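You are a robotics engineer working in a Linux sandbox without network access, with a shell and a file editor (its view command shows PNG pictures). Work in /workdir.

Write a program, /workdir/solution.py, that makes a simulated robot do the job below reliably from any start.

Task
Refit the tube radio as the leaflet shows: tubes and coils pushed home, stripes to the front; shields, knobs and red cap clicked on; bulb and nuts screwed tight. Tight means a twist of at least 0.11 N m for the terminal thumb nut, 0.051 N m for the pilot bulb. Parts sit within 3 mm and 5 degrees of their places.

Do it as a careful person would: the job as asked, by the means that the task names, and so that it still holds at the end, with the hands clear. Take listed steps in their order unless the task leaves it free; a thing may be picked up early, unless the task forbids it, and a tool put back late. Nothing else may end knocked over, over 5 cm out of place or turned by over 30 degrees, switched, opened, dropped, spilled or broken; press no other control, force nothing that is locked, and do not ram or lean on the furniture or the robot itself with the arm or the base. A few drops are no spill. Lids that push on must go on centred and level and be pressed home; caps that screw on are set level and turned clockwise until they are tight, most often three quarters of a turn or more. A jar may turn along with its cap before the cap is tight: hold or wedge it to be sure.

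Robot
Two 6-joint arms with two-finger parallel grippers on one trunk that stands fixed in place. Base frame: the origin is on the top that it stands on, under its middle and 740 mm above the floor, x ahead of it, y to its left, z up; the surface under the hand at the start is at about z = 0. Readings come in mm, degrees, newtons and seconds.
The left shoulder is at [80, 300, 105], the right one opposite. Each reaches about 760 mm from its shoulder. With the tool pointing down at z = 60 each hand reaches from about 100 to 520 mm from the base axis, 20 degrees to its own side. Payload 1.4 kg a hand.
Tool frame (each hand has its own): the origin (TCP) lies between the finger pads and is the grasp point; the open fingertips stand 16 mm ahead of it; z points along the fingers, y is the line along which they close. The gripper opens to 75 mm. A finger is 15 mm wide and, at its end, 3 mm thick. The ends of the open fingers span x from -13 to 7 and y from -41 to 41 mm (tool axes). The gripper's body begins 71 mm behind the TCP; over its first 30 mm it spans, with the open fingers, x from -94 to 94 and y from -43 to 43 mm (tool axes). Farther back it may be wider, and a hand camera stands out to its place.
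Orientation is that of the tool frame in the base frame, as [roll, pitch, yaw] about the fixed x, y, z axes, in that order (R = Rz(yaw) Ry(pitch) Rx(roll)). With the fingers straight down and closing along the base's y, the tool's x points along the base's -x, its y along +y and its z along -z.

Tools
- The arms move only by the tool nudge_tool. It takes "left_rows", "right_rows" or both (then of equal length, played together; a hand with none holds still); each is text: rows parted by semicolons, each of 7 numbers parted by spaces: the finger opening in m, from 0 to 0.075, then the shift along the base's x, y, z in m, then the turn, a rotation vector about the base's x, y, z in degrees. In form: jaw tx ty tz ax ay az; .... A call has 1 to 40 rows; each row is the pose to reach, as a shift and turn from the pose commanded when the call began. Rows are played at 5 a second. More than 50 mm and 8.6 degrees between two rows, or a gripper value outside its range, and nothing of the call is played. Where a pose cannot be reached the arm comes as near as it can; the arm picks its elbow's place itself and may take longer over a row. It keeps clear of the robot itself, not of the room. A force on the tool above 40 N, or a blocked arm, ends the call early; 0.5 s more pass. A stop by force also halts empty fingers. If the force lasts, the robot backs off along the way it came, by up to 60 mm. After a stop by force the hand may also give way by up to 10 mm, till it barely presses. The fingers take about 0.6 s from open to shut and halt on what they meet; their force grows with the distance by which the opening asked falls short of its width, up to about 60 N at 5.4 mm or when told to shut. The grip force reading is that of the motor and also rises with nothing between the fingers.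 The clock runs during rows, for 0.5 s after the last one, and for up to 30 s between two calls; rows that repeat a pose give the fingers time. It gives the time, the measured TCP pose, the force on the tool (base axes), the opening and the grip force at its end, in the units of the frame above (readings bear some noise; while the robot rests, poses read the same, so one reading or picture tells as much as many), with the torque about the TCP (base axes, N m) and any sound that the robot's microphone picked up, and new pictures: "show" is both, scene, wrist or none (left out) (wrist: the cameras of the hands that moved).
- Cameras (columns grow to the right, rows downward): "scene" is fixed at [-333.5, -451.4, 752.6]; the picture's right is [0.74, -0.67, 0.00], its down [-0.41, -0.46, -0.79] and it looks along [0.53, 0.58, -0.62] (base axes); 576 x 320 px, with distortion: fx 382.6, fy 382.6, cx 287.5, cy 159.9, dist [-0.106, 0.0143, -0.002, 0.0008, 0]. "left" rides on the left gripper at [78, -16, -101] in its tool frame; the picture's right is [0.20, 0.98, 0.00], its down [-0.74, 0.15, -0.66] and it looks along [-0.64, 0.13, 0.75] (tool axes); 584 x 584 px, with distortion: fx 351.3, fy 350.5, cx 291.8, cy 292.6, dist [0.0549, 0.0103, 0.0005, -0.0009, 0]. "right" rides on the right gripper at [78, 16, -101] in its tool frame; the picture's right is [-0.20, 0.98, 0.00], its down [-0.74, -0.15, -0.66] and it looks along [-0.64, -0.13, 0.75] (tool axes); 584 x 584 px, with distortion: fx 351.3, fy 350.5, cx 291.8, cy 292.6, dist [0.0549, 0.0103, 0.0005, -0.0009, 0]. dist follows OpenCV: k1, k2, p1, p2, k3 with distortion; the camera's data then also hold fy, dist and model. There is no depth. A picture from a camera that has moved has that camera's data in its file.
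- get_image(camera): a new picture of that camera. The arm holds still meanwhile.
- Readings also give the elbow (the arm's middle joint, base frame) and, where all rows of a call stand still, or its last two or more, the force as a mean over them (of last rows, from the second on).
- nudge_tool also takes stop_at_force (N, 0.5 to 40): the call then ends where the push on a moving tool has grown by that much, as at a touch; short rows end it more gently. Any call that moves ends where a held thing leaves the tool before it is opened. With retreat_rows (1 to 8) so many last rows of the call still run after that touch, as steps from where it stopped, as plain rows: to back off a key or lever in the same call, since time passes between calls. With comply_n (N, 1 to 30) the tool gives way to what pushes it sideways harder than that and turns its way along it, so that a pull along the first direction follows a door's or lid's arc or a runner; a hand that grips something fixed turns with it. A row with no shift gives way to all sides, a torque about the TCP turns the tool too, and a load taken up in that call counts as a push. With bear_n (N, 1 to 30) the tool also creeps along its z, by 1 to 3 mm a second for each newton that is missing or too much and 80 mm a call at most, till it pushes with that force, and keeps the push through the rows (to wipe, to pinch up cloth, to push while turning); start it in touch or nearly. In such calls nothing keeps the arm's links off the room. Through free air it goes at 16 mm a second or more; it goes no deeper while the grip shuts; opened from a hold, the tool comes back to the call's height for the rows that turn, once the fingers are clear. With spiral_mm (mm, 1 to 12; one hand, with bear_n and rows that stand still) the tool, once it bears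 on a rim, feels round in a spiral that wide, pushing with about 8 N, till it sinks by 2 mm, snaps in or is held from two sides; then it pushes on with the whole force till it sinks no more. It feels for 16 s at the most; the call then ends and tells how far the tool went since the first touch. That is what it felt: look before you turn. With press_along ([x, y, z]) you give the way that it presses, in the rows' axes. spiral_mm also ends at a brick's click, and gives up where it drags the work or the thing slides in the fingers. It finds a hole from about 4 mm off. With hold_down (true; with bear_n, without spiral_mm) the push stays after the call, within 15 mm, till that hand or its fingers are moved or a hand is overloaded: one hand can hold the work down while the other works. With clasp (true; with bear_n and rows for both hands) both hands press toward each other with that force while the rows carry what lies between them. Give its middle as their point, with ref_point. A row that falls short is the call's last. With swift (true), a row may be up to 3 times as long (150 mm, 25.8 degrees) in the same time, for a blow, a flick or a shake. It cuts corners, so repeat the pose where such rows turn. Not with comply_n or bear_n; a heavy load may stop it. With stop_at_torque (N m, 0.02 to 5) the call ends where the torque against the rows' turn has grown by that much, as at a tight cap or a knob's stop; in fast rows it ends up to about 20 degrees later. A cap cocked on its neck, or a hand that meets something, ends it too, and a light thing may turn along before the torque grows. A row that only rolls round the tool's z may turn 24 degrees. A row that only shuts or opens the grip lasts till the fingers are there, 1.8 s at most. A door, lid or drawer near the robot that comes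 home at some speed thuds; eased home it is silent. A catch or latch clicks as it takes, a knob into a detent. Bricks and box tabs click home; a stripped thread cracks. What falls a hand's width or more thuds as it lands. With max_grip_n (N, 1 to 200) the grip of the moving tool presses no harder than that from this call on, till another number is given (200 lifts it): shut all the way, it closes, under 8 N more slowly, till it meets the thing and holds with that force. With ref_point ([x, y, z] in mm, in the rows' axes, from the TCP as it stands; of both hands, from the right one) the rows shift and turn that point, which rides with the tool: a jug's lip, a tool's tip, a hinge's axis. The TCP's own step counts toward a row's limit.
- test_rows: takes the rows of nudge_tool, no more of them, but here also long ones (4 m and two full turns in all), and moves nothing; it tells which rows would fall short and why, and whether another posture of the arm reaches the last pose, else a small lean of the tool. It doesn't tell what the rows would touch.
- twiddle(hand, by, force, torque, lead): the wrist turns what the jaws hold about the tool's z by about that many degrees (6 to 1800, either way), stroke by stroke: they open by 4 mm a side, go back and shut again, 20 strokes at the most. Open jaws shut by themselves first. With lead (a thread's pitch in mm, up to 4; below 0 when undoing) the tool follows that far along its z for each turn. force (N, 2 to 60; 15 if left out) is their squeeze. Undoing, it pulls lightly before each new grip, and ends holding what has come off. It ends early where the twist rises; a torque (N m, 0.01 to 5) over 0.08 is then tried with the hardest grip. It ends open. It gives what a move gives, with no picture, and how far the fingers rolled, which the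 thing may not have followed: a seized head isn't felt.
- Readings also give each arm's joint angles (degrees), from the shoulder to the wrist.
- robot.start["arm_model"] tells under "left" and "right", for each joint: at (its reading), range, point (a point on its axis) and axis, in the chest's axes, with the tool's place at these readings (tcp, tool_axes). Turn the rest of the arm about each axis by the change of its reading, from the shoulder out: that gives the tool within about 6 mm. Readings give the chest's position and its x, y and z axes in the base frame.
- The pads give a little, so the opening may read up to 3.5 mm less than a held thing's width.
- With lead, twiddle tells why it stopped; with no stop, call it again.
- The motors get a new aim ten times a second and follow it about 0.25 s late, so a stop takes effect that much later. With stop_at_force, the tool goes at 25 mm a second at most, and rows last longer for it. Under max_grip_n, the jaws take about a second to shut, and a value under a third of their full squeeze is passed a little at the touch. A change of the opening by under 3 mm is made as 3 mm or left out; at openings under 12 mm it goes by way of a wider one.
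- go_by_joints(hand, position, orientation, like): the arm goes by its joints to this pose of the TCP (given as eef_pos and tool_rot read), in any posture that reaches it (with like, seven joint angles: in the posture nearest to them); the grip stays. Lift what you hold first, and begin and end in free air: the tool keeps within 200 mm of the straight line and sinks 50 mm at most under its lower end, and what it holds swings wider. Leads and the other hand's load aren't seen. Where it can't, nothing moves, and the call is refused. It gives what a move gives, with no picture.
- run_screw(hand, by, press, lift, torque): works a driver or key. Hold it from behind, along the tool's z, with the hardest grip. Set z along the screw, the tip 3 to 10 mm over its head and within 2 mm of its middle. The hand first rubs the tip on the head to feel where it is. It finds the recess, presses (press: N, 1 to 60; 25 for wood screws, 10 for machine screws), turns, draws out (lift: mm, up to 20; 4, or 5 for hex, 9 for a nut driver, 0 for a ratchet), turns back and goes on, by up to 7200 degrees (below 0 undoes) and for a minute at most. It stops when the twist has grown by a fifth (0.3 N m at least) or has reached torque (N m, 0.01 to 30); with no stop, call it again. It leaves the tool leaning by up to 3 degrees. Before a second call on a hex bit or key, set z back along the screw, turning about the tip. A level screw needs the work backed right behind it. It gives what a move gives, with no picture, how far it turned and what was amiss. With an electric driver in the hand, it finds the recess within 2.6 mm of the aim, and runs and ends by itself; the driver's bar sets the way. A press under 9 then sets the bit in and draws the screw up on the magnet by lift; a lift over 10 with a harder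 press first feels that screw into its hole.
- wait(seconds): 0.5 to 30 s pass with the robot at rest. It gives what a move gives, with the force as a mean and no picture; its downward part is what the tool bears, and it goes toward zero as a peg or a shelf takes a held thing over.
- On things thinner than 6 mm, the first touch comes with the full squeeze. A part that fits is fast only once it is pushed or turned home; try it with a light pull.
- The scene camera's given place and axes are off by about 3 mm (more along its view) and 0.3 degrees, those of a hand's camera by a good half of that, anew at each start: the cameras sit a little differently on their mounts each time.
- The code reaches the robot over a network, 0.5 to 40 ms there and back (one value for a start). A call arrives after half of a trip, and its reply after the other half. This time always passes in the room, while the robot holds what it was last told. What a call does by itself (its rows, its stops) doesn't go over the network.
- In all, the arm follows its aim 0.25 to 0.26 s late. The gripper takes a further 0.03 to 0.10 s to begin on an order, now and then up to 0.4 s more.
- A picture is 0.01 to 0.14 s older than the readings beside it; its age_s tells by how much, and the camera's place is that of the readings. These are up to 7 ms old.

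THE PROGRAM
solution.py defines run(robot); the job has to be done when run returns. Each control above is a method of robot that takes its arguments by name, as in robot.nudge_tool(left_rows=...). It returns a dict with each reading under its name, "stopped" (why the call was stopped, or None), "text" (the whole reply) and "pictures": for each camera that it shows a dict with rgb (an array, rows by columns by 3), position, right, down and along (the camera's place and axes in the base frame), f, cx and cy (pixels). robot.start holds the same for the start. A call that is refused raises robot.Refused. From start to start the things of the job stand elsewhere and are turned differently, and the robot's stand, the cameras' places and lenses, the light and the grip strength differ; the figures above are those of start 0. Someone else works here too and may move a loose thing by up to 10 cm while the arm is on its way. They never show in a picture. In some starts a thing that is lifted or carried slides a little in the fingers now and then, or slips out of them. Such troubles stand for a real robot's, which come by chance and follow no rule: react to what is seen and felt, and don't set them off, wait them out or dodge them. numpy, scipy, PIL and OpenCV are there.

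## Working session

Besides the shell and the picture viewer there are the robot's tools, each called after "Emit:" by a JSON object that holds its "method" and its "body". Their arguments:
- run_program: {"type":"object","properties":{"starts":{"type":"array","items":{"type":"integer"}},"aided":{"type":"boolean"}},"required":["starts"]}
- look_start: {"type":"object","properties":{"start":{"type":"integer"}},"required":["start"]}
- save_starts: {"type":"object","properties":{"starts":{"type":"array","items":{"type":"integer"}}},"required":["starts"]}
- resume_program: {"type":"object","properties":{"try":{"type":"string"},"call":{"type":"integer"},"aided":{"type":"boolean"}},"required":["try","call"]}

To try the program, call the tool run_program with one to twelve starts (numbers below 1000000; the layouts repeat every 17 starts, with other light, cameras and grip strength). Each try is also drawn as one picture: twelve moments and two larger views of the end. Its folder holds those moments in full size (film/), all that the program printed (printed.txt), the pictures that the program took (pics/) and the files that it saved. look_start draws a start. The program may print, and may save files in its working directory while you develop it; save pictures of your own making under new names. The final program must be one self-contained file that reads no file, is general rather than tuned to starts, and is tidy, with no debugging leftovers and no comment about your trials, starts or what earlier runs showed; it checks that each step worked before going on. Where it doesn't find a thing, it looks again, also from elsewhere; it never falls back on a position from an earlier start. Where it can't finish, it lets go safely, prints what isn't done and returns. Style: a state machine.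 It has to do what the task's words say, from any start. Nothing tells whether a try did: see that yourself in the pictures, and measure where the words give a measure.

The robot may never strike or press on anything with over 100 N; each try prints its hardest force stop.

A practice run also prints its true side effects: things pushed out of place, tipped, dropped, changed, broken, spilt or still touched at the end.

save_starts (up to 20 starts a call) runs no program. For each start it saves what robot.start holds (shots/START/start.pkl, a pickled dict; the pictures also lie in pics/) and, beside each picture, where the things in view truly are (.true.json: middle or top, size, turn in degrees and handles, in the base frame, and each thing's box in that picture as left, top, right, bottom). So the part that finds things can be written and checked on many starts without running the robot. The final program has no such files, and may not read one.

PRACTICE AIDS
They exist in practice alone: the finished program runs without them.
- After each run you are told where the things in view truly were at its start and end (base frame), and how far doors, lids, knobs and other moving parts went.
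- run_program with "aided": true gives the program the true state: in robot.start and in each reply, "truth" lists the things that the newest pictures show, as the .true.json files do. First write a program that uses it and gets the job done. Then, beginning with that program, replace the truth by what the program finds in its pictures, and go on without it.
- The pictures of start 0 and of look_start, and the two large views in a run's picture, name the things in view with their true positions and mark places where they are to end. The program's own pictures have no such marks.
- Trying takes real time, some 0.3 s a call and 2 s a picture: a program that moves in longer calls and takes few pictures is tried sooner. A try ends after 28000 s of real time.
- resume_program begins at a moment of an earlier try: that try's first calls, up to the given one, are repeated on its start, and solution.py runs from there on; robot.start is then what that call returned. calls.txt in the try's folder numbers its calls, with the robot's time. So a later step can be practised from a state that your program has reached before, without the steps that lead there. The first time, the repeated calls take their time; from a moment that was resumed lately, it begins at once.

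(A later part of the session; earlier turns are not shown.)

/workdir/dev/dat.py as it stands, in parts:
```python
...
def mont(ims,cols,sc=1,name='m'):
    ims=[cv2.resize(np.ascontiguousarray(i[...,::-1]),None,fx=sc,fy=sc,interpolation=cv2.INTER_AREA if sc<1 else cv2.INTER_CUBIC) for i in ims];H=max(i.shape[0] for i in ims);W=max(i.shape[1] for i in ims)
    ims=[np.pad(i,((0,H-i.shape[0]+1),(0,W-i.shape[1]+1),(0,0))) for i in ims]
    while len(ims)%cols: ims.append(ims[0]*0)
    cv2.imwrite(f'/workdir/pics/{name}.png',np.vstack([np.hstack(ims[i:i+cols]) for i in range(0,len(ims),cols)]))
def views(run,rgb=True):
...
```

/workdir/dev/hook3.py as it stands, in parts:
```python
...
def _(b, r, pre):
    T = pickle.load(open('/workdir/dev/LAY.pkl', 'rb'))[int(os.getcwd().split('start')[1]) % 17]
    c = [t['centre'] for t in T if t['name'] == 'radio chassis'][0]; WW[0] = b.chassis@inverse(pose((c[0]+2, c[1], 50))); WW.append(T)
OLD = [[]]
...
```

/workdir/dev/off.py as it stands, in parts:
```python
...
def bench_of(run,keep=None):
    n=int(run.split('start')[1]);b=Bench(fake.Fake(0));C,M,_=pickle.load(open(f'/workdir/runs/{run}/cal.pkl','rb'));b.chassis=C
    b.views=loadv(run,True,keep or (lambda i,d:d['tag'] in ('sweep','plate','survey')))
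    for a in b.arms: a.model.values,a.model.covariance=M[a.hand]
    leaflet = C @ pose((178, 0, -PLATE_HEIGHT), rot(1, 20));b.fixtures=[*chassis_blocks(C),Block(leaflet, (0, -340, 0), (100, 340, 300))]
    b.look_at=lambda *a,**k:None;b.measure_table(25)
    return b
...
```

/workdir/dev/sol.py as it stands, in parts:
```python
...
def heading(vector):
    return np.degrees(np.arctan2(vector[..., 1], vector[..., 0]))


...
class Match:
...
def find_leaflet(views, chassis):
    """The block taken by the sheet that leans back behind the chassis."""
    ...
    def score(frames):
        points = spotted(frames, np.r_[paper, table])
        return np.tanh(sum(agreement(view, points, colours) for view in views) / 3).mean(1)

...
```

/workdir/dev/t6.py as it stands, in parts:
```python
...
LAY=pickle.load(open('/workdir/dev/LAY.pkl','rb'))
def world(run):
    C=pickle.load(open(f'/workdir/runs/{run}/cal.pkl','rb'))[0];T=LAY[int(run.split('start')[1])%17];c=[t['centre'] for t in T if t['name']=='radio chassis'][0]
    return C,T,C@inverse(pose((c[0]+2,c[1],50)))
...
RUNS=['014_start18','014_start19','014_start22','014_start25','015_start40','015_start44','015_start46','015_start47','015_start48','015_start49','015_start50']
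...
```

View /workdir/pics/m2.png

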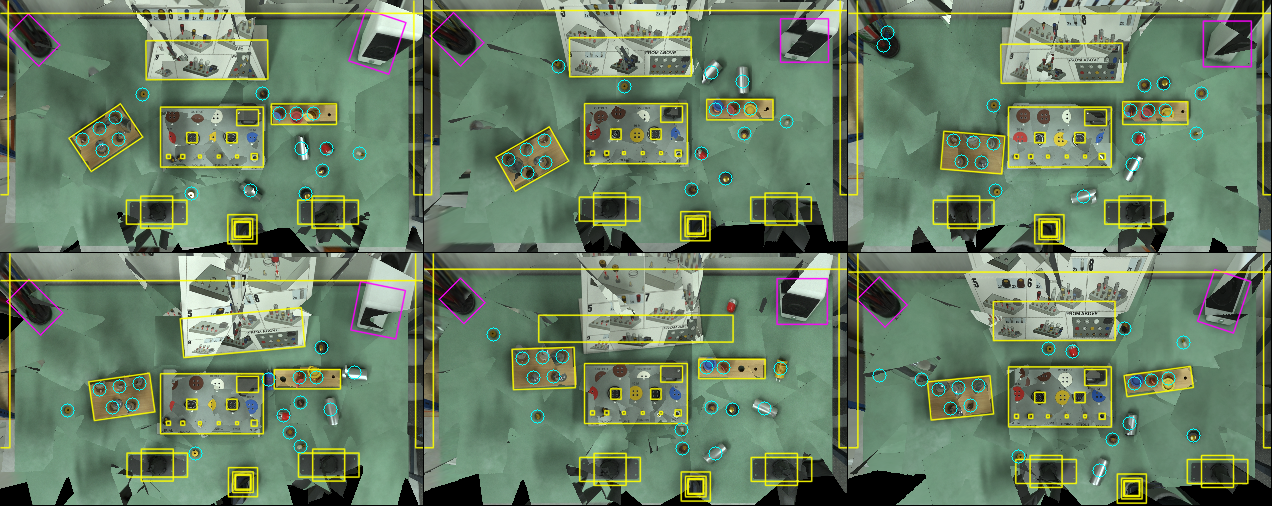

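```bash
cd /workdir/dev && export OMP_NUM_THREADS=1 OPENBLAS_NUM_THREADS=1 && cat > q8.py <<'E'
from off import *
for n,T in LAY.items():
    c=[t['centre'] for t in T if t['name']=='radio chassis'][0]
    print(n,[(np.subtract(t['centre'],c)[:2].tolist(),t['yaw']) for t in T if t['name']=='leaflet'],end=';')
print()
_s=sol.search
def s(score,*a):
    f=_s(score,*a);print(run,(f-C)[:2,3],heading(f[:3,0]).round(),score(f[None])*100);return f
sol.search=s
for run in RUNS[::2]+[RUNS[9]]:
    C,T,W=world(run);b=bench_of(run);find_leaflet(b.views,C)
mont([v.rgb[::-2,::-2] for v in b.views[:24]],6)
E
python q8.py
```

```text
0 [([294.0, 30.0], -88.0)];1 [([289.0, -1.0], -90.0)];2 [([294.0, 20.0], -90.0)];3 [];4 [];5 [([294.0, 20.0], -90.0)];6 [];7 [];8 [];9 [];10 [([296.0, 18.0], -90.0)];11 [];12 [([294.0, 20.0], -90.0)];13 [([286.0, -7.0], -90.0)];14 [([277.0, -106.0], -84.0)];15 [];16 [([294.0, 20.0], -90.0)];
014_start18 [192.7  -3.5] 1.0 [81.]
014_start22 [202.7  16.3] 1.0 [57.7]
015_start40 [187.    3.1] -2.0 [63.4]
015_start46 [190.5  18.4] 0.0 [73.5]
015_start48 [ 180.2 -103.5] 4.0 [68.5]
015_start50 [198.4  23.2] -2.0 [61.9]
015_start49 [159.2 -27. ] 4.0 [25.8]
```

View /workdir/pics/m.png

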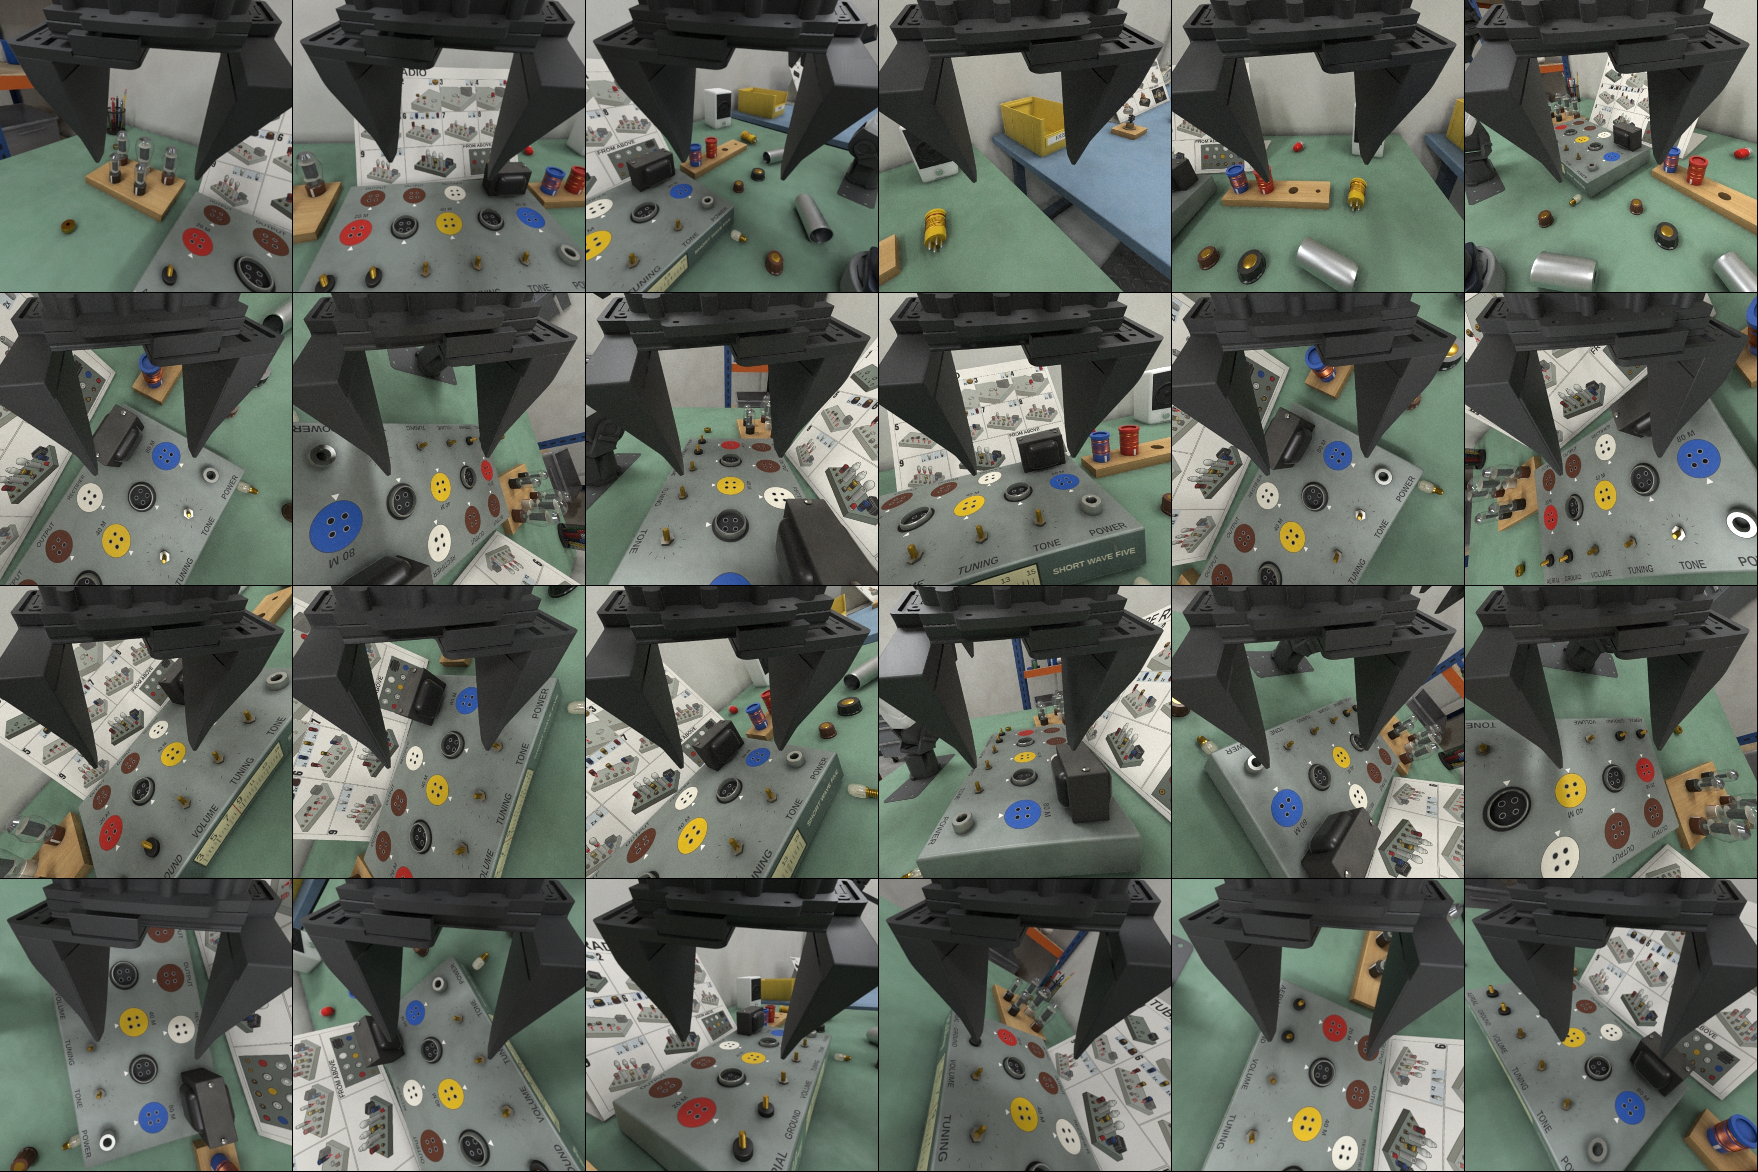

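```bash
cd /workdir; ls; ls src dev runs; wc -l src/*
```

```text
dev
pics
runs
shots
solution.py
src
start0
dev:
CAL.pkl
LAY.pkl
O.pkl
R.pkl
S.pkl
V.pkl
V2.pkl
aid.py
an1.py
an2.py
ba.py
ba2.py
build.py
cal.py
cal2.py
dat.py
ed.py
ex1.py
ex10.py
ex11.py
ex12.py
ex13.py
ex14.py
ex15.py
ex2.py
ex3.py
ex4.py
ex5.py
ex6.py
ex7.py
ex8.py
ex9.py
exlib.py
fake.py
hook.py
hook2.py
hook3.py
kin.py
kin0.py
kk.py
lay.py
mech.py
ml.py
mont.py
off.py
off1.py
p1.py
p2.py
q.py
q2.py
q3.py
q4.py
q5.py
q6.py
q7.py
q8.py
rect.py
rect2.py
sol.py
t1.py
t10.py
t11.py
t12.py
t2.py
t3.py
t4.py
t5.py
t6.py
t7.py
t8.py
t9.py
v1.py
v2.py

runs:
002_start1
003_start1
004_start1
004_start10
005_start1
006_start1
007_start2
007_start26
007_start46
008_start1
009_start1
010_start1
011_start1
012_start5
013_start0
013_start11
013_start13
013_start15
013_start2
013_start3
013_start5
013_start6
013_start8
014_start17
014_start18
014_start19
014_start20
014_start21
014_start22
014_start23
014_start24
014_start25
015_start40
015_start43
015_start44
015_start45
015_start46
015_start47
015_start48
015_start49
015_start50
016_start18
017_start18
017_start19
017_start22
017_start25
018_start19
019_start19
020_start18
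021_start22
022_start22

src:
00_head.py
10_geometry.py
20_kinematics.py
25_contours.py
30_things.py
35_room.py
40_vision.py
42_plate.py
44_finding.py
60_arm.py
65_bench.py
70_planning.py
80_handling.py
90_job.py
    19 src/00_head.py
    87 src/10_geometry.py
   152 src/20_kinematics.py
    43 src/25_contours.py
   187 src/30_things.py
    96 src/35_room.py
   157 src/40_vision.py
    70 src/42_plate.py
   220 src/44_finding.py
   227 src/60_arm.py
   210 src/65_bench.py
   121 src/70_planning.py
   259 src/80_handling.py
   203 src/90_job.py
  2051 total
```

```bash
cd /workdir/src; cat 00_head* 10_geometry* 20_kinematics* 25_contours*
```

```text
"""Refit the tube radio in the order of its leaflet.

Lengths are in mm, angles in degrees, forces in N; a pose is a 4 x 4 matrix. Each arm is first
calibrated on the print of the chassis. A state machine (class Job) then takes the parts one by
one: find, plan, pick, carry, fit and check, setting a part down for a new grip where needed.
"""
import itertools
import re
from collections import Counter
from contextlib import suppress
from dataclasses import dataclass
from enum import Enum
from functools import lru_cache

import cv2
import numpy as np
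from scipy import ndimage
from scipy.sparse.csgraph import dijkstra
from scipy.spatial.transform import Rotation
# ---------------------------------------------------------------------------------- geometry

UP = np.array([0.0, 0.0, 1.0])


def rot(axis, angle):
    """Turns about the coordinate axis 0, 1 or 2; angle may be an array."""
    angle = np.radians(angle)
    i, j = (axis + 1) % 3, (axis + 2) % 3
    out = np.zeros(np.shape(angle) + (3, 3))
    out[..., axis, axis] = 1
    out[..., i, i] = out[..., j, j] = np.cos(angle)
    out[..., j, i] = np.sin(angle)
    out[..., i, j] = -out[..., j, i]
    return out


def from_rotvec(vector):
    return Rotation.from_rotvec(np.array(vector, float), degrees=True).as_matrix()


def to_rotvec(matrix):
    return Rotation.from_matrix(matrix).as_rotvec(degrees=True)


def pose(place=(0, 0, 0), axes=np.eye(3)):
    place = np.asarray(place, float)
    out = np.zeros(np.broadcast_shapes(place.shape[:-1], axes.shape[:-2]) + (4, 4))
    out[..., :3, :3], out[..., :3, 3], out[..., 3, 3] = axes, place, 1
    return out


def turned(axes, vector):
    return np.einsum('...ij,...j->...i', axes, vector)


def inverse(frame):
    axes = np.swapaxes(frame[..., :3, :3], -1, -2)
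    return pose(-turned(axes, frame[..., :3, 3]), axes)


def placed(frame, points):
    """Points given in one frame, expressed in its parent."""
    return np.asarray(points, float) @ frame[:3, :3].T + frame[:3, 3]


def shifted(frame, shift):
    return pose(frame[..., :3, 3] + shift, frame[..., :3, :3])


def twisted(frame, twist):
    """The frame shifted by twist[:3] and turned on the spot by twist[3:]."""
    return pose(frame[:3, 3] + twist[:3], from_rotvec(twist[3:]) @ frame[:3, :3])


def twist_between(start, end):
    turn = to_rotvec(end[..., :3, :3] @ np.swapaxes(start[..., :3, :3], -1, -2))
    return np.concatenate([end[..., :3, 3] - start[..., :3, 3], turn], -1)


def length(vector):
    return np.linalg.norm(vector, axis=-1)


def unit(vector):
    return vector / np.maximum(length(vector), 1e-9)[..., None]


def heading(vector):
    return np.degrees(np.arctan2(vector[..., 1], vector[..., 0]))


def wrapped(angle):
    return (angle + 180) % 360 - 180


def angle_between(a, b):
    return np.degrees(np.arccos(np.clip(np.sum(a * b, -1), -1, 1)))


def ring(radius, height, angles):
    angles = np.radians(angles)
    return np.stack(np.broadcast_arrays(radius * np.cos(angles), radius * np.sin(angles),
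                                        height), -1).astype(float)


SPINS = pose(axes=rot(2, np.arange(0, 360, 10)))
# -------------------------------------------------------------------------------- kinematics

SHOULDER = {'left': np.array([60.0, 300.0, 105.0]), 'right': np.array([60.0, -300.0, 105.0])}
JOINT_AXES = (2, 1, 1, 1, 0, 2)
LINKS = np.array([[20, 0, 0], [0, 0, 264], [245, 0, 60], [0, 0, -74], [0, 0, 0],
                  [-44, 0, -166.3]])
LINK_MASSES = ((1, 1.47, (0, 0, 132)), (2, 0.98, (125, 0, 54)), (3, 0.47, (55, 0, -55)),
               (4, 0.4, (0, 0, -5)), (5, 0.7, (-15, 0, -75)))
JOINT_LOW = np.array([-145.0, -84, -53, -174, -84, -114])
JOINT_HIGH = np.array([145.0, 114, 81, -4.5, 84, 114])
STIFFNESS = np.radians([80.0, 80, 80, 10, 10, 10])  # N m per degree
SAG = (0.03, 0.05, 0.35, 0.7)  # degrees per N m that the middle joints' readings miss
FINGERS_DOWN = np.diag([-1.0, 1.0, -1.0])


def chain(hand, joints):
    """The pose of the TCP, and each link's origin and axes, for joint angles (..., 6)."""
    axes, place, origins, frames = np.eye(3), SHOULDER[hand], [], []
    for i, axis in enumerate(JOINT_AXES):
        axes = axes @ rot(axis, joints[..., i])
        origins.append(np.broadcast_to(place, axes.shape[:-1]))
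        frames.append(axes)
        place = place + axes @ LINKS[i]
    return pose(place, axes @ FINGERS_DOWN), origins, frames


def forward(hand, joints):
    return chain(hand, joints)[0]


def backward(hand, tool):
    """Joint angles for tool poses, elbow up; NaN where a pose is too far off."""
    axes = tool[..., :3, :3]
    wrist = tool[..., :3, 3] + axes @ LINKS[5] - SHOULDER[hand]
    swing = heading(wrist)
    rest = rot(2, -swing) @ axes @ FINGERS_DOWN
    lean = np.degrees(np.arcsin(np.clip(-rest[..., 1, 2], -1, 1)))
    pitch = np.arctan2(rest[..., 0, 2], rest[..., 2, 2])
    roll = np.degrees(np.arctan2(rest[..., 1, 0], rest[..., 1, 1]))
    out = length(wrist[..., :2]) + 74 * np.sin(pitch) - 20
    up = wrist[..., 2] + 74 * np.cos(pitch)
    upper, fore, span = LINKS[1, 2], length(LINKS[2]), np.hypot(out, up)
    span = np.where((span > 30) & (span < upper + fore - 0.5), span, np.nan)
    at_shoulder = np.arccos((upper ** 2 + span ** 2 - fore ** 2) / (2 * upper * span))
    at_elbow = np.arccos((upper ** 2 + fore ** 2 - span ** 2) / (2 * upper * fore))
    shoulder = np.degrees(np.arctan2(out, up) - at_shoulder)
    elbow = 180 - np.degrees(at_elbow + np.arctan2(LINKS[2, 0], LINKS[2, 2]))
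    return np.stack([swing, shoulder, elbow, np.degrees(pitch) - shoulder - elbow, lean, roll], -1)


def joint_room(joints):
    """Degrees left to the nearest joint limit; negative beyond one or out of reach."""
    return np.nan_to_num(np.minimum(joints - JOINT_LOW, JOINT_HIGH - joints).min(-1), nan=-99)


def joint_torques(hand, joints, force, point):
    """Torques (N m) about the joints from a force that acts at a point of the hand."""
    _, origins, frames = chain(hand, joints)
    return np.stack([np.sum(frames[i][..., axis] * np.cross(point - origins[i], force), -1) / 1000
                     for i, axis in enumerate(JOINT_AXES)], -1)


def flex(hand, tool, point):
    """How far, in mm per N, the readings overrun a point of the hand that pushes down."""
    levers = joint_torques(hand, backward(hand, tool), UP, point)
    return 1000 * levers[..., 1:5] ** 2 @ np.radians(SAG)


def weight_torques(hand, joints):
    _, origins, frames = chain(hand, joints)
    out = np.zeros(np.shape(joints))
    for link, mass, centre in LINK_MASSES:
        at = origins[link] + frames[link] @ centre
        for i in range(1, link + 1):
            lever, axis = at - origins[i], frames[i][..., JOINT_AXES[i]]
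            out[..., i] += 0.00981 * mass * (axis[..., 1] * lever[..., 0]
                                             - axis[..., 0] * lever[..., 1])
    return out


class Calibration:
    """Where a hand and its camera truly are, given the joint readings.

    The values are: shift (3) and tilt (2) of the arm's foot, joint offsets (6), sag per
    N m of weight (4) and play (4) of the middle joints, and the camera's twist on its mount (6).
    """
    EXPECTED = np.r_[np.zeros(11), SAG, np.full(4, 0.06), np.zeros(6)]
    SPREAD = np.r_[25, 25, 8, 0.6, 1.2, 3, 1, 1, 3, 3, 3, 0.02, 0.04, 0.15, 0.25,
                   np.full(4, 0.08), 1.2, 1.2, 1.2, 0.12, 0.12, 0.12]
    NOISE = np.diag([0.3, 0.3, 0.2, 0.07, 0.07, 0.07]) ** 2

    def __init__(self, hand, given_mount):
        self.hand, self.given_mount = hand, given_mount
        self.values = self.EXPECTED.copy()
        self.covariance = np.diag(self.SPREAD ** 2)
        self.sightings = []

    def foot(self, values):
        axes = from_rotvec([values[3], values[4], 0])
        return pose(values[:3] + SHOULDER[self.hand] - axes @ SHOULDER[self.hand], axes)

    def bend(self, joints, values):
        load = weight_torques(self.hand, joints)
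        return (values[5:11] + np.r_[0, values[11:15], 0] * load
                + np.r_[0, values[15:19], 0] * np.tanh(load / 0.05))

    def tool(self, joints, values=None):
        values = self.values if values is None else values
        return self.foot(values) @ forward(self.hand, joints + self.bend(joints, values))

    def links(self, joints):
        """The true poses of the tool and of each link."""
        tool, origins, frames = chain(self.hand, joints + self.bend(joints, self.values))
        foot = self.foot(self.values)
        return foot @ tool, [foot @ pose(*link) for link in zip(origins, frames)]

    def mount(self, values=None):
        return twisted(self.given_mount, (self.values if values is None else values)[19:])

    def joints(self, tool):
        """The readings at which the hand truly has these poses."""
        true = backward(self.hand, inverse(self.foot(self.values)) @ tool)
        return true - self.bend(true - self.values[5:11], self.values)

    def sensitivity(self, joints):
        """The camera's poses at these readings and their change with each value."""
        def camera(values):
            return self.tool(joints, values) @ self.mount(values)
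        now = camera(self.values)
        steps = np.eye(len(self.values)) * 1e-3
        return now, np.stack([twist_between(now, camera(self.values + s)) for s in steps], -1) * 1e3

    def doubt(self, joints):
        """Covariance of the camera's pose at these readings."""
        change = self.sensitivity(joints)[1]
        return change @ self.covariance @ np.swapaxes(change, -1, -2) + self.NOISE

    def learn(self, joints, camera, covariance):
        """Take in one more measured camera pose."""
        whiten = np.linalg.inv(np.linalg.cholesky(covariance + self.NOISE))
        self.sightings.append((joints, camera, whiten))
        joints, cameras, whiten = (np.array(column) for column in zip(*self.sightings))
        for step in range(3):
            now, change = self.sensitivity(joints)
            miss, change = turned(whiten, twist_between(now, cameras)), whiten @ change
            robust = step > 0 or len(joints) > 6
            weight = 1 / (1 + robust * np.sum(miss ** 2, -1) / 30)
            normal = np.einsum('n,nij,nik->jk', weight, change, change) + np.diag(self.SPREAD ** -2)
            pull = (np.einsum('n,nij,ni->j', weight, change, miss)
                    + (self.EXPECTED - self.values) / self.SPREAD ** 2)
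            self.covariance = np.linalg.inv(normal)
            self.values = self.values + self.covariance @ pull
# ---------------------------------------------------------------------------------- contours
# A contour is a tuple of arrays: points, tangents, outward directions, and the colour classes
# on their inner and outer side.

TABLE_GREEN = np.array([100.0, 135.0, 110.0])
# Ranges of hue, saturation and brightness once the table has its usual green. They may overlap.
COLOURS = {'table': ((118, 160), (0.17, 0.4), (42, 230)),
           'wood': ((31, 48), (0.33, 0.55), (68, 999)),
           'red': ((-18, 16), (0.42, 1), (50, 999)),
           'yellow': ((35, 62), (0.56, 1), (60, 999)),
           'blue': ((200, 290), (0.2, 1), (35, 999)),
           'brown': ((-15, 35), (0.2, 0.8), (20, 130)),
           'brass': ((38, 90), (0.52, 1), (35, 999)),
           'copper': ((-60, 29), (0.2, 1), (45, 999)),
           'dark': ((-60, 300), (0, 1), (0, 66)),
           'grey': ((-60, 300), (0, 0.165), (45, 999)),
           'pale': ((-60, 118), (0, 0.3), (80, 999)),
           'white': ((-60, 300), (0, 0.2), (140, 999))}


@lru_cache(None)
def bits(names):
    return sum(1 << [*COLOURS, 'any'].index(name) for name in names.split())


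def circle(radius, height, inner, outer, count, centre=(0, 0)):
    angles = np.arange(count) * 360 / count
    return (ring(radius, height, angles) + (*centre, 0), ring(1, 0, angles + 90), ring(1, 0, angles),
            np.full(count, bits(inner)), np.full(count, bits(outer)))


def stroke(start, end, outward, inner, outer, count):
    along = np.subtract(end, start)
    return (start + np.outer((np.arange(count) + 1) / (count + 1), along), np.tile(along, (count, 1)),
            np.tile(outward, (count, 1)), np.full(count, bits(inner)), np.full(count, bits(outer)))


def joined(contours):
    return tuple(np.concatenate(column) for column in zip(*contours))


def only(contour, keep):
    return tuple(column[keep] for column in contour)
```

```bash
cd /workdir/src; cat 30_things* 35_room*
```

```text
# ------------------------------------------------------------------------------------- parts
# A part's frame has z along its axis, the origin in the foot of its body and the stripe at -x.
# The chassis' frame has its origin in the middle of the top plate and its front at -x.

@dataclass(eq=False)
class Kind:
    name: str
    outline: tuple       # (radius, height, colours up to the next corner), from the foot up
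    grips: tuple = ()    # (height on the part, how far that point is ahead of the TCP)
    seat: float = 0.0    # height of its foot over the plate when it is home
    entry: float = 0.0   # ... when it first meets its socket
    clear: float = 0.0   # ... when it passes over all that it encloses
    stripe: tuple = ()   # (colour, top); it is 4 mm wide and begins at the foot
    pins: float = 0.0    # their length
    glass: tuple = ()    # (radius, height) of a clear envelope
    post: float = 0.0    # radius of what stands on the plate to take it
    twist: float = 0.0   # N m that count as tight

    def __post_init__(self):
        self.corners = np.array([corner[:2] for corner in self.outline], float)
        self.colours = np.array([bits(corner[2]) for corner in self.outline[:-1]])
        self.sides = np.diff(self.corners, axis=0)
        self.normals = unit(self.sides)[:, ::-1] * (1, -1)
        self.hull = np.array([*self.corners, *self.glass, (10 * (self.pins > 0), -self.pins)])
        self.radius, self.height = self.hull.max(0)
        self.middle = np.array([0, 0, (self.height - self.pins) / 2])
        self.opening, self.rise = 2 * self.radius + 12, max(0, self.clear - 35)
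        lying = min((self.resting(tilt) for tilt in np.arange(75, 105, 0.5)),
                    key=lambda frame: placed(frame, self.middle)[2] + 3 * abs(frame[2, 2]))
        self.rests = self.resting(0), lying, self.resting(180)
        at, side = (np.repeat(column, 9, 0) for column in self.spread(self.radius / 5 + self.height / 25))
        angle = np.arange(len(side)) * 41.7
        colours = self.colours[side]
        weights = at[:, 0] / np.sqrt((colours[:, None] == colours) @ at[:, 0])
        self.skin = only((ring(*at.T, angle), ring(*self.normals[side].T, angle), colours, weights), colours > 0)

    def resting(self, tilt):
        """Its frame when it rests at this tilt with its middle over the origin."""
        frame = pose(axes=rot(1, tilt)) @ pose(-self.middle)
        return shifted(frame, -self.extent(frame)[0] * UP)

    def extent(self, frame):
        """The heights of its lowest and highest point."""
        heights = frame[2, 3] + self.hull[:, 1] * frame[2, 2]
        radii = self.hull[:, 0] * length(frame[2, :2])
        return np.min(heights - radii), np.max(heights + radii)

    def spheres(self):
        size = min(self.radius, self.height / 2)
        heights = np.linspace(size - self.pins, self.height - size, int(self.height / size) + 1)
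        return np.array([(0, 0, height, self.radius + 1) for height in heights])

    def spread(self, spacing):
        """Points spread evenly along the outline, with the side that each lies on."""
        ends = np.r_[0, np.cumsum(length(self.sides))]
        at = np.interp(np.arange(spacing / 2, ends[-1], spacing), ends, np.arange(len(ends)))
        side = at.astype(int)
        return self.corners[side] + self.sides[side] * (at % 1)[:, None], side

    def showing(self, points, eye):
        """Which points the part does not hide: their rays meet none of its cones."""
        points, rays = points[:, None], unit(eye - points)[:, None]
        across, up = self.normals[:, 0] ** 2, self.normals[:, 1]
        level = np.sum(self.normals * self.corners[:-1], 1) - up * points[..., 2]
        a = across * length(rays[..., :2]) ** 2 - (up * rays[..., 2]) ** 2 + 1e-12
        b = across * np.sum((points * rays)[..., :2], -1) + level * up * rays[..., 2]
        c = across * length(points[..., :2]) ** 2 - level ** 2
        steps = (np.multiply.outer((-1, 1), np.sqrt(np.maximum(b * b - a * c, 0))) - b) / a
        hits = points + steps[..., None] * rays
        hits = np.stack([length(hits[..., :2]), hits[..., 2]], -1) - self.corners[:-1]
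        along = np.sum(hits * self.sides, -1) / length(self.sides) ** 2
        met = (np.abs(np.sum(hits * self.normals, -1)) < 0.01) & (np.abs(along - 0.5) < 0.5)
        return ~(met & (steps > 0.5)).any((0, 2))

    def contour(self, eye, spacing=1.5):
        """Its silhouette and the plain edges within it, as seen from the eye."""
        at, side = self.spread(spacing)
        normal = self.normals[side]
        cosine = np.sum(normal * (at - (0, eye[2])), 1) / (normal[:, 0] * length(eye[:2]) + 1e-9)
        at, side, normal, cosine = only((at, side, normal, cosine), np.abs(cosine) < 0.9)
        contours = [(ring(*at.T, angle), ring(*self.sides[side].T, angle), ring(*normal.T, angle),
                     self.colours[side], np.full(len(side), bits('any')))
                    for angle in heading(eye) + np.outer((-1, 1), np.degrees(np.arccos(cosine)))]
        counts = (2 * np.pi * self.corners[1:-1, 0] / spacing).astype(int)
        above = np.repeat(np.arange(len(counts)), counts) + 1
        angle = np.concatenate([np.linspace(0, 360, count, endpoint=False) for count in counts])
        points, tangents = ring(*self.corners[above].T, angle), ring(1, 0, angle + 90)
        lower, upper = (ring(*self.normals[side].T, angle) for side in (above - 1, above))
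        slants = [np.sum(normal * unit(eye - points), 1) for normal in (lower, upper)]
        first, second = self.colours[above - 1], self.colours[above]
        anything = np.full(len(above), bits('any'))
        contours.append(only((points, tangents, lower + upper, np.where(slants[0] > 0, first, second), anything),
                             slants[0] * slants[1] < 0))
        plain = (first & second == 0) | (np.sum(lower * upper, 1) < 0.4)
        contours.append(only((points, tangents, ring(*self.sides[above].T, angle), first,
                              np.where(second, second, anything)), plain & (np.minimum(*slants) > 0.2)))
        contour = joined(contours)
        return only(contour, (contour[3] > 0) & self.showing(contour[0], eye))


def coil(colour, stripe):
    wound = colour + ' copper'
    outline = ((0, 0, colour), (15.6, 0, colour), (16, 15, wound), (16.4, 17, wound),
               (16.4, 45, colour), (16, 52, ''), (18, 52, colour), (18, 56, colour),
               (13, 56, colour), (13, 52, colour), (0, 52))
    return Kind(colour + ' coil', outline, ((48, 0), (50, 8)), 0, 14, 14, (stripe, 13), 14)


def knob(name, colour, skirt, inlay):
    outline = ((0, 0, ''), (3.3, 0, colour), (skirt, 0, colour), (skirt, 2.5, colour),
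               (skirt - 1, 3.5, colour), (skirt - 1.7, 18, colour), (skirt - 2.5, 19.4, colour + ' wood grey'),
               (inlay, 19.4, 'brass'), (inlay - 0.5, 20, 'brass'), (0, 20.1))
    return Kind(name, outline, ((12, 9), (14, 11)), 3, 16, 16, post=5)


def tube(name, colour, stripe, base, mica, silver, glass, grip):
    """mica: the discs' radius and heights; silver: the corners of the mirrored top."""
    disc, low, high = mica
    outline = ((0, 0, colour), (base, 0, colour), (base, 23, ''), (4, 24, ''), (4, low, ''),
               (disc, low, ''), (disc / 2, low + 0.5, ''), (disc / 2, high - 0.5, ''),
               (disc, high, 'grey'), (0, high, ''), (0, silver[0][1], ''),
               *((*corner, 'grey') for corner in silver))
    return Kind(name, outline, ((grip, 0),), 0, 14, 14, (stripe, 21), 14, glass)


LIGHT = 'pale grey'
NUT = Kind('thumb nut', ((2.8, 0, 'brass'), (7, 0, 'brass'), (7, 4, 'brass'), (11, 4, 'brass'),
                         (10.8, 14, 'brass'), (2.8, 14, ''), (2.8, 0)),
           ((9, 10), (10, 12)), 6, 19, 19, post=7, twist=0.11)
BULB = Kind('pilot bulb', ((0, 0, 'brass'), (2.5, 0, 'brass'), (4.2, 2, 'brass'), (4.2, 10, 'brass'),
                           (5.8, 10, 'brass'), (6, 12, 'pale'), (7.5, 15, 'pale'),
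                           (7.5, 24, 'pale'), (5.5, 28.5, 'pale'), (0, 30)),
            ((20, 9), (21, 14)), 2, 12, 12, post=10.5, twist=0.051)
CAP = Kind('red cap', ((0, 12, ''), (11, 12, ''), (11, 0, ''), (13.5, 0, 'grey'), (13.5, 12, 'red'),
                       (13, 30, 'red'), (9.5, 36.5, 'red'), (0, 39)),
           ((22, 6), (23, 11)), 0, 12, 33)
SHIELD = Kind('tube shield', ((0, 0, 'dark grey'), (19.7, 0, 'grey'), (19.5, 77, 'grey'),
                              (16.5, 82, 'grey'), (6.8, 82, ''), (0, 82)),
              ((62, 2), (64, 9), (42, 4)), 0, 7, 75, post=18)
SMALL_KNOB = knob('small knob', 'brown', 13.3, 6.3)
LARGE_KNOB = knob('large knob', 'dark', 19.3, 9.7)
RED_COIL, YELLOW_COIL, BLUE_COIL = coil('red', LIGHT), coil('yellow', 'dark'), coil('blue', LIGHT)
SLIM_TUBE = tube('slim tube', 'dark', LIGHT, 14, (10, 30, 57), ((11.5, 67), (7, 72.5), (0, 74)),
                 ((13.5, 60),), 52)
POWER_TUBE = tube('power tube', 'brown', LIGHT, 16, (13.5, 36, 75), ((13, 89), (8, 96), (0, 97)),
                  ((20, 58), (18, 68), (12.5, 88)), 60)
RECTIFIER = tube('rectifier tube', LIGHT, 'red', 16, (15.5, 37, 78), ((12.5, 94.5), (6, 99.5), (0, 100)),
                 ((22, 62), (23, 74), (20, 87)), 74)
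MAST_FOOT = Kind('foot of the mast', ((0, 0, ''), (50, 0, 'grey dark'), (50, 50, 'grey dark'), (0, 50)))

PLATE_HEIGHT, HOLDER_HEIGHT = 50.0, 20.0
# The leaflet's steps in their order, with each part's place on the plate.
LEAFLET = (((NUT, (-70, 152)), (NUT, (-70, 102))),
           ((BULB, (-70, -148)),),
           ((CAP, (-70, -148)),),
           ((LARGE_KNOB, (-70, -24)), (SMALL_KNOB, (-70, 42)), (SMALL_KNOB, (-70, -88))),
           ((BLUE_COIL, (-4, -140)), (YELLOW_COIL, (-4, 0)), (RED_COIL, (-4, 140))),
           ((SLIM_TUBE, (-4, -70)), (SLIM_TUBE, (-4, 70))),
           ((SHIELD, (-4, 70)), (SHIELD, (-4, -70))),
           ((RECTIFIER, (64, -25)),),
           ((POWER_TUBE, (64, 55)), (POWER_TUBE, (64, 130))))
STEPS = sum(LEAFLET, ())


@dataclass(eq=False)
class Part:
    kind: Kind
    frame: np.ndarray
    sureness: float
    stripe_seen: bool = False
    step: tuple = None   # the step in whose place it sits, loosely or fitted
    fastenings: int = 0  # how often it was pressed or screwed there
    fast: bool = False   # whether it clicked or got tight

    @property
    def lying(self):
        return abs(self.frame[2, 2]) < 0.7

    @property
    def middle(self):
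        return placed(self.frame, self.kind.middle)

    def block(self):
        return column(self.frame, self.kind.radius, -self.kind.pins, self.kind.height)

    def overlaps(self, other):
        return clearance(moved_spheres(self.frame, self.kind.spheres() * (1, 1, 1, 0.5)), [other.block()]) < 0
# --------------------------------------------------------------------------------- obstacles

ROOMY = 25.0  # a clearance beyond which nothing is gained


class Block:
    """A box between two corners of a frame, its upright edges rounded."""

    def __init__(self, frame, low, high, rounding=0.0):
        self.frame = frame @ pose(np.add(low, high) / 2)
        self.half, self.rounding = np.subtract(high, low) / 2, rounding
        self.span = np.abs(self.frame[:3, :3]) @ self.half

    def distance(self, points):
        def corner(a, b):
            return np.hypot(np.maximum(a, 0), np.maximum(b, 0)) + np.minimum(np.maximum(a, b), 0)
        local = np.abs((points - self.frame[:3, 3]) @ self.frame[:3, :3]) - self.half
        x, y, z = np.moveaxis(local, -1, 0)
        return corner(corner(x + self.rounding, y + self.rounding) - self.rounding, z)


def column(frame, radius, low, high):
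    return Block(frame, (-radius, -radius, low), (radius, radius, high), radius)


def clearance(spheres, blocks, enough=ROOMY):
    """The least gap to the blocks for each set of spheres (..., spheres, x y z radius)."""
    flat = spheres.reshape(-1, 4)
    gaps = np.full(len(flat), enough)
    low, high = (flat[:, :3].T - flat[:, 3] - enough).copy(), (flat[:, :3].T + flat[:, 3] + enough).copy()
    lowest, highest = low.min(1, initial=np.inf), high.max(1, initial=-np.inf)
    for block in blocks:
        first, last = block.frame[:3, 3] - block.span, block.frame[:3, 3] + block.span
        if (lowest < last).all() and (highest > first).all():
            near = np.flatnonzero(((low < last[:, None]) & (high > first[:, None])).all(0))
            gaps[near] = np.minimum(gaps[near], block.distance(flat[near, :3]) - flat[near, 3])
    return gaps.reshape(spheres.shape[:-1]).min(-1)


def gaps_at(points, blocks, enough=ROOMY):
    return clearance(np.insert(points, 3, 0, -1)[..., None, :], blocks, enough)


def moved_spheres(frames, spheres):
    spheres = np.asarray(spheres, float)
    centres = spheres[:, :3] @ np.swapaxes(frames[..., :3, :3], -1, -2) + frames[..., None, :3, 3]
    return np.concatenate([centres, np.broadcast_to(spheres[:, 3:], centres.shape[:-1] + (1,))], -1)


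def finger_section(depth):
    """Back edge, front edge and thickness of a finger at some z of the tool."""
    return np.interp(depth, [-52, -38, -22, 15.5], [-92, -60, -40, -7]), 7.0, 6.9 - depth / 4


@lru_cache(None)
def hand_spheres(hand, jaw):
    spheres = []
    for depth in (13.8, 9, 3, -4, -13, -24, -37, -53):
        back, front, thick = finger_section(depth)
        count = 2 + int((front - back - thick) / max(14, 1.1 * thick))
        spheres += [(x, side * (jaw + thick) / 2, depth, thick / 2) for side in (-1, 1)
                    for x in np.linspace(back + thick / 2, front - thick / 2 + 0.5, count)]
    spheres += [(x, y, -80, 17) for x in (-82, -56, -30, -4) for y in (-30, 0, 30)]
    spheres += [(-44, 0, z, 35) for z in (-110, -145, -180)] + [(-82, 0, -104, 19)]
    camera = np.array([83, -17.5 if hand == 'left' else 17.5, -107, 18])
    spheres += [camera, *np.linspace((-15, 0, -122, 13), camera * [1, 1, 1, 0.6], 5)[1:4]]
    return np.array(spheres, float)


LINK_SPHERES = {1: [(0, 0, z, 38) for z in (120, 170, 215, 264)],
                2: [(x, 0, 58, 38) for x in (55, 105, 155, 200, 245)],
                3: [(48, 0, -28, 36), (68, 0, -74, 38)]}


def stand_blocks(frame):
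    """The mast of the fixed camera and the feet of the arms."""
    blocks = [column(frame, 51, 0, 52), Block(frame, (-36, -36, 0), (36, 36, 80)),
              column(frame, 28, 0, 115), column(frame @ pose((0, 0, 90), rot(1, -21)), 26, 0, 600)]
    for foot in frame @ pose([shoulder * (1, 1, 0) for shoulder in SHOULDER.values()]):
        blocks += [column(foot, 56, 0, 140), Block(foot, (-42, -106, 0), (42, 106, 18))]
    return blocks


def chassis_blocks(frame):
    blocks = [Block(frame, (-107, -180, -PLATE_HEIGHT), (103, 180, 0)),
              Block(frame, (38, -163, 0), (94, -87, 57))]
    for kind, place in STEPS:
        if kind.post:
            blocks.append(column(frame @ pose((*place, 0)), kind.post, 0, kind.entry))
    return blocks


def unknown_blocks(chassis):
    """The room to keep out of before the things on the table are known."""
    return [Block(pose(), (-200, -1100, 0), (900, 1100, 100)), Block(pose(), (480, -1100, 0), (900, 1100, 180)),
            Block(chassis, (-600, 190, 0), (600, 1400, 75)), Block(chassis, (-600, -1400, 0), (600, -190, 75))]
```

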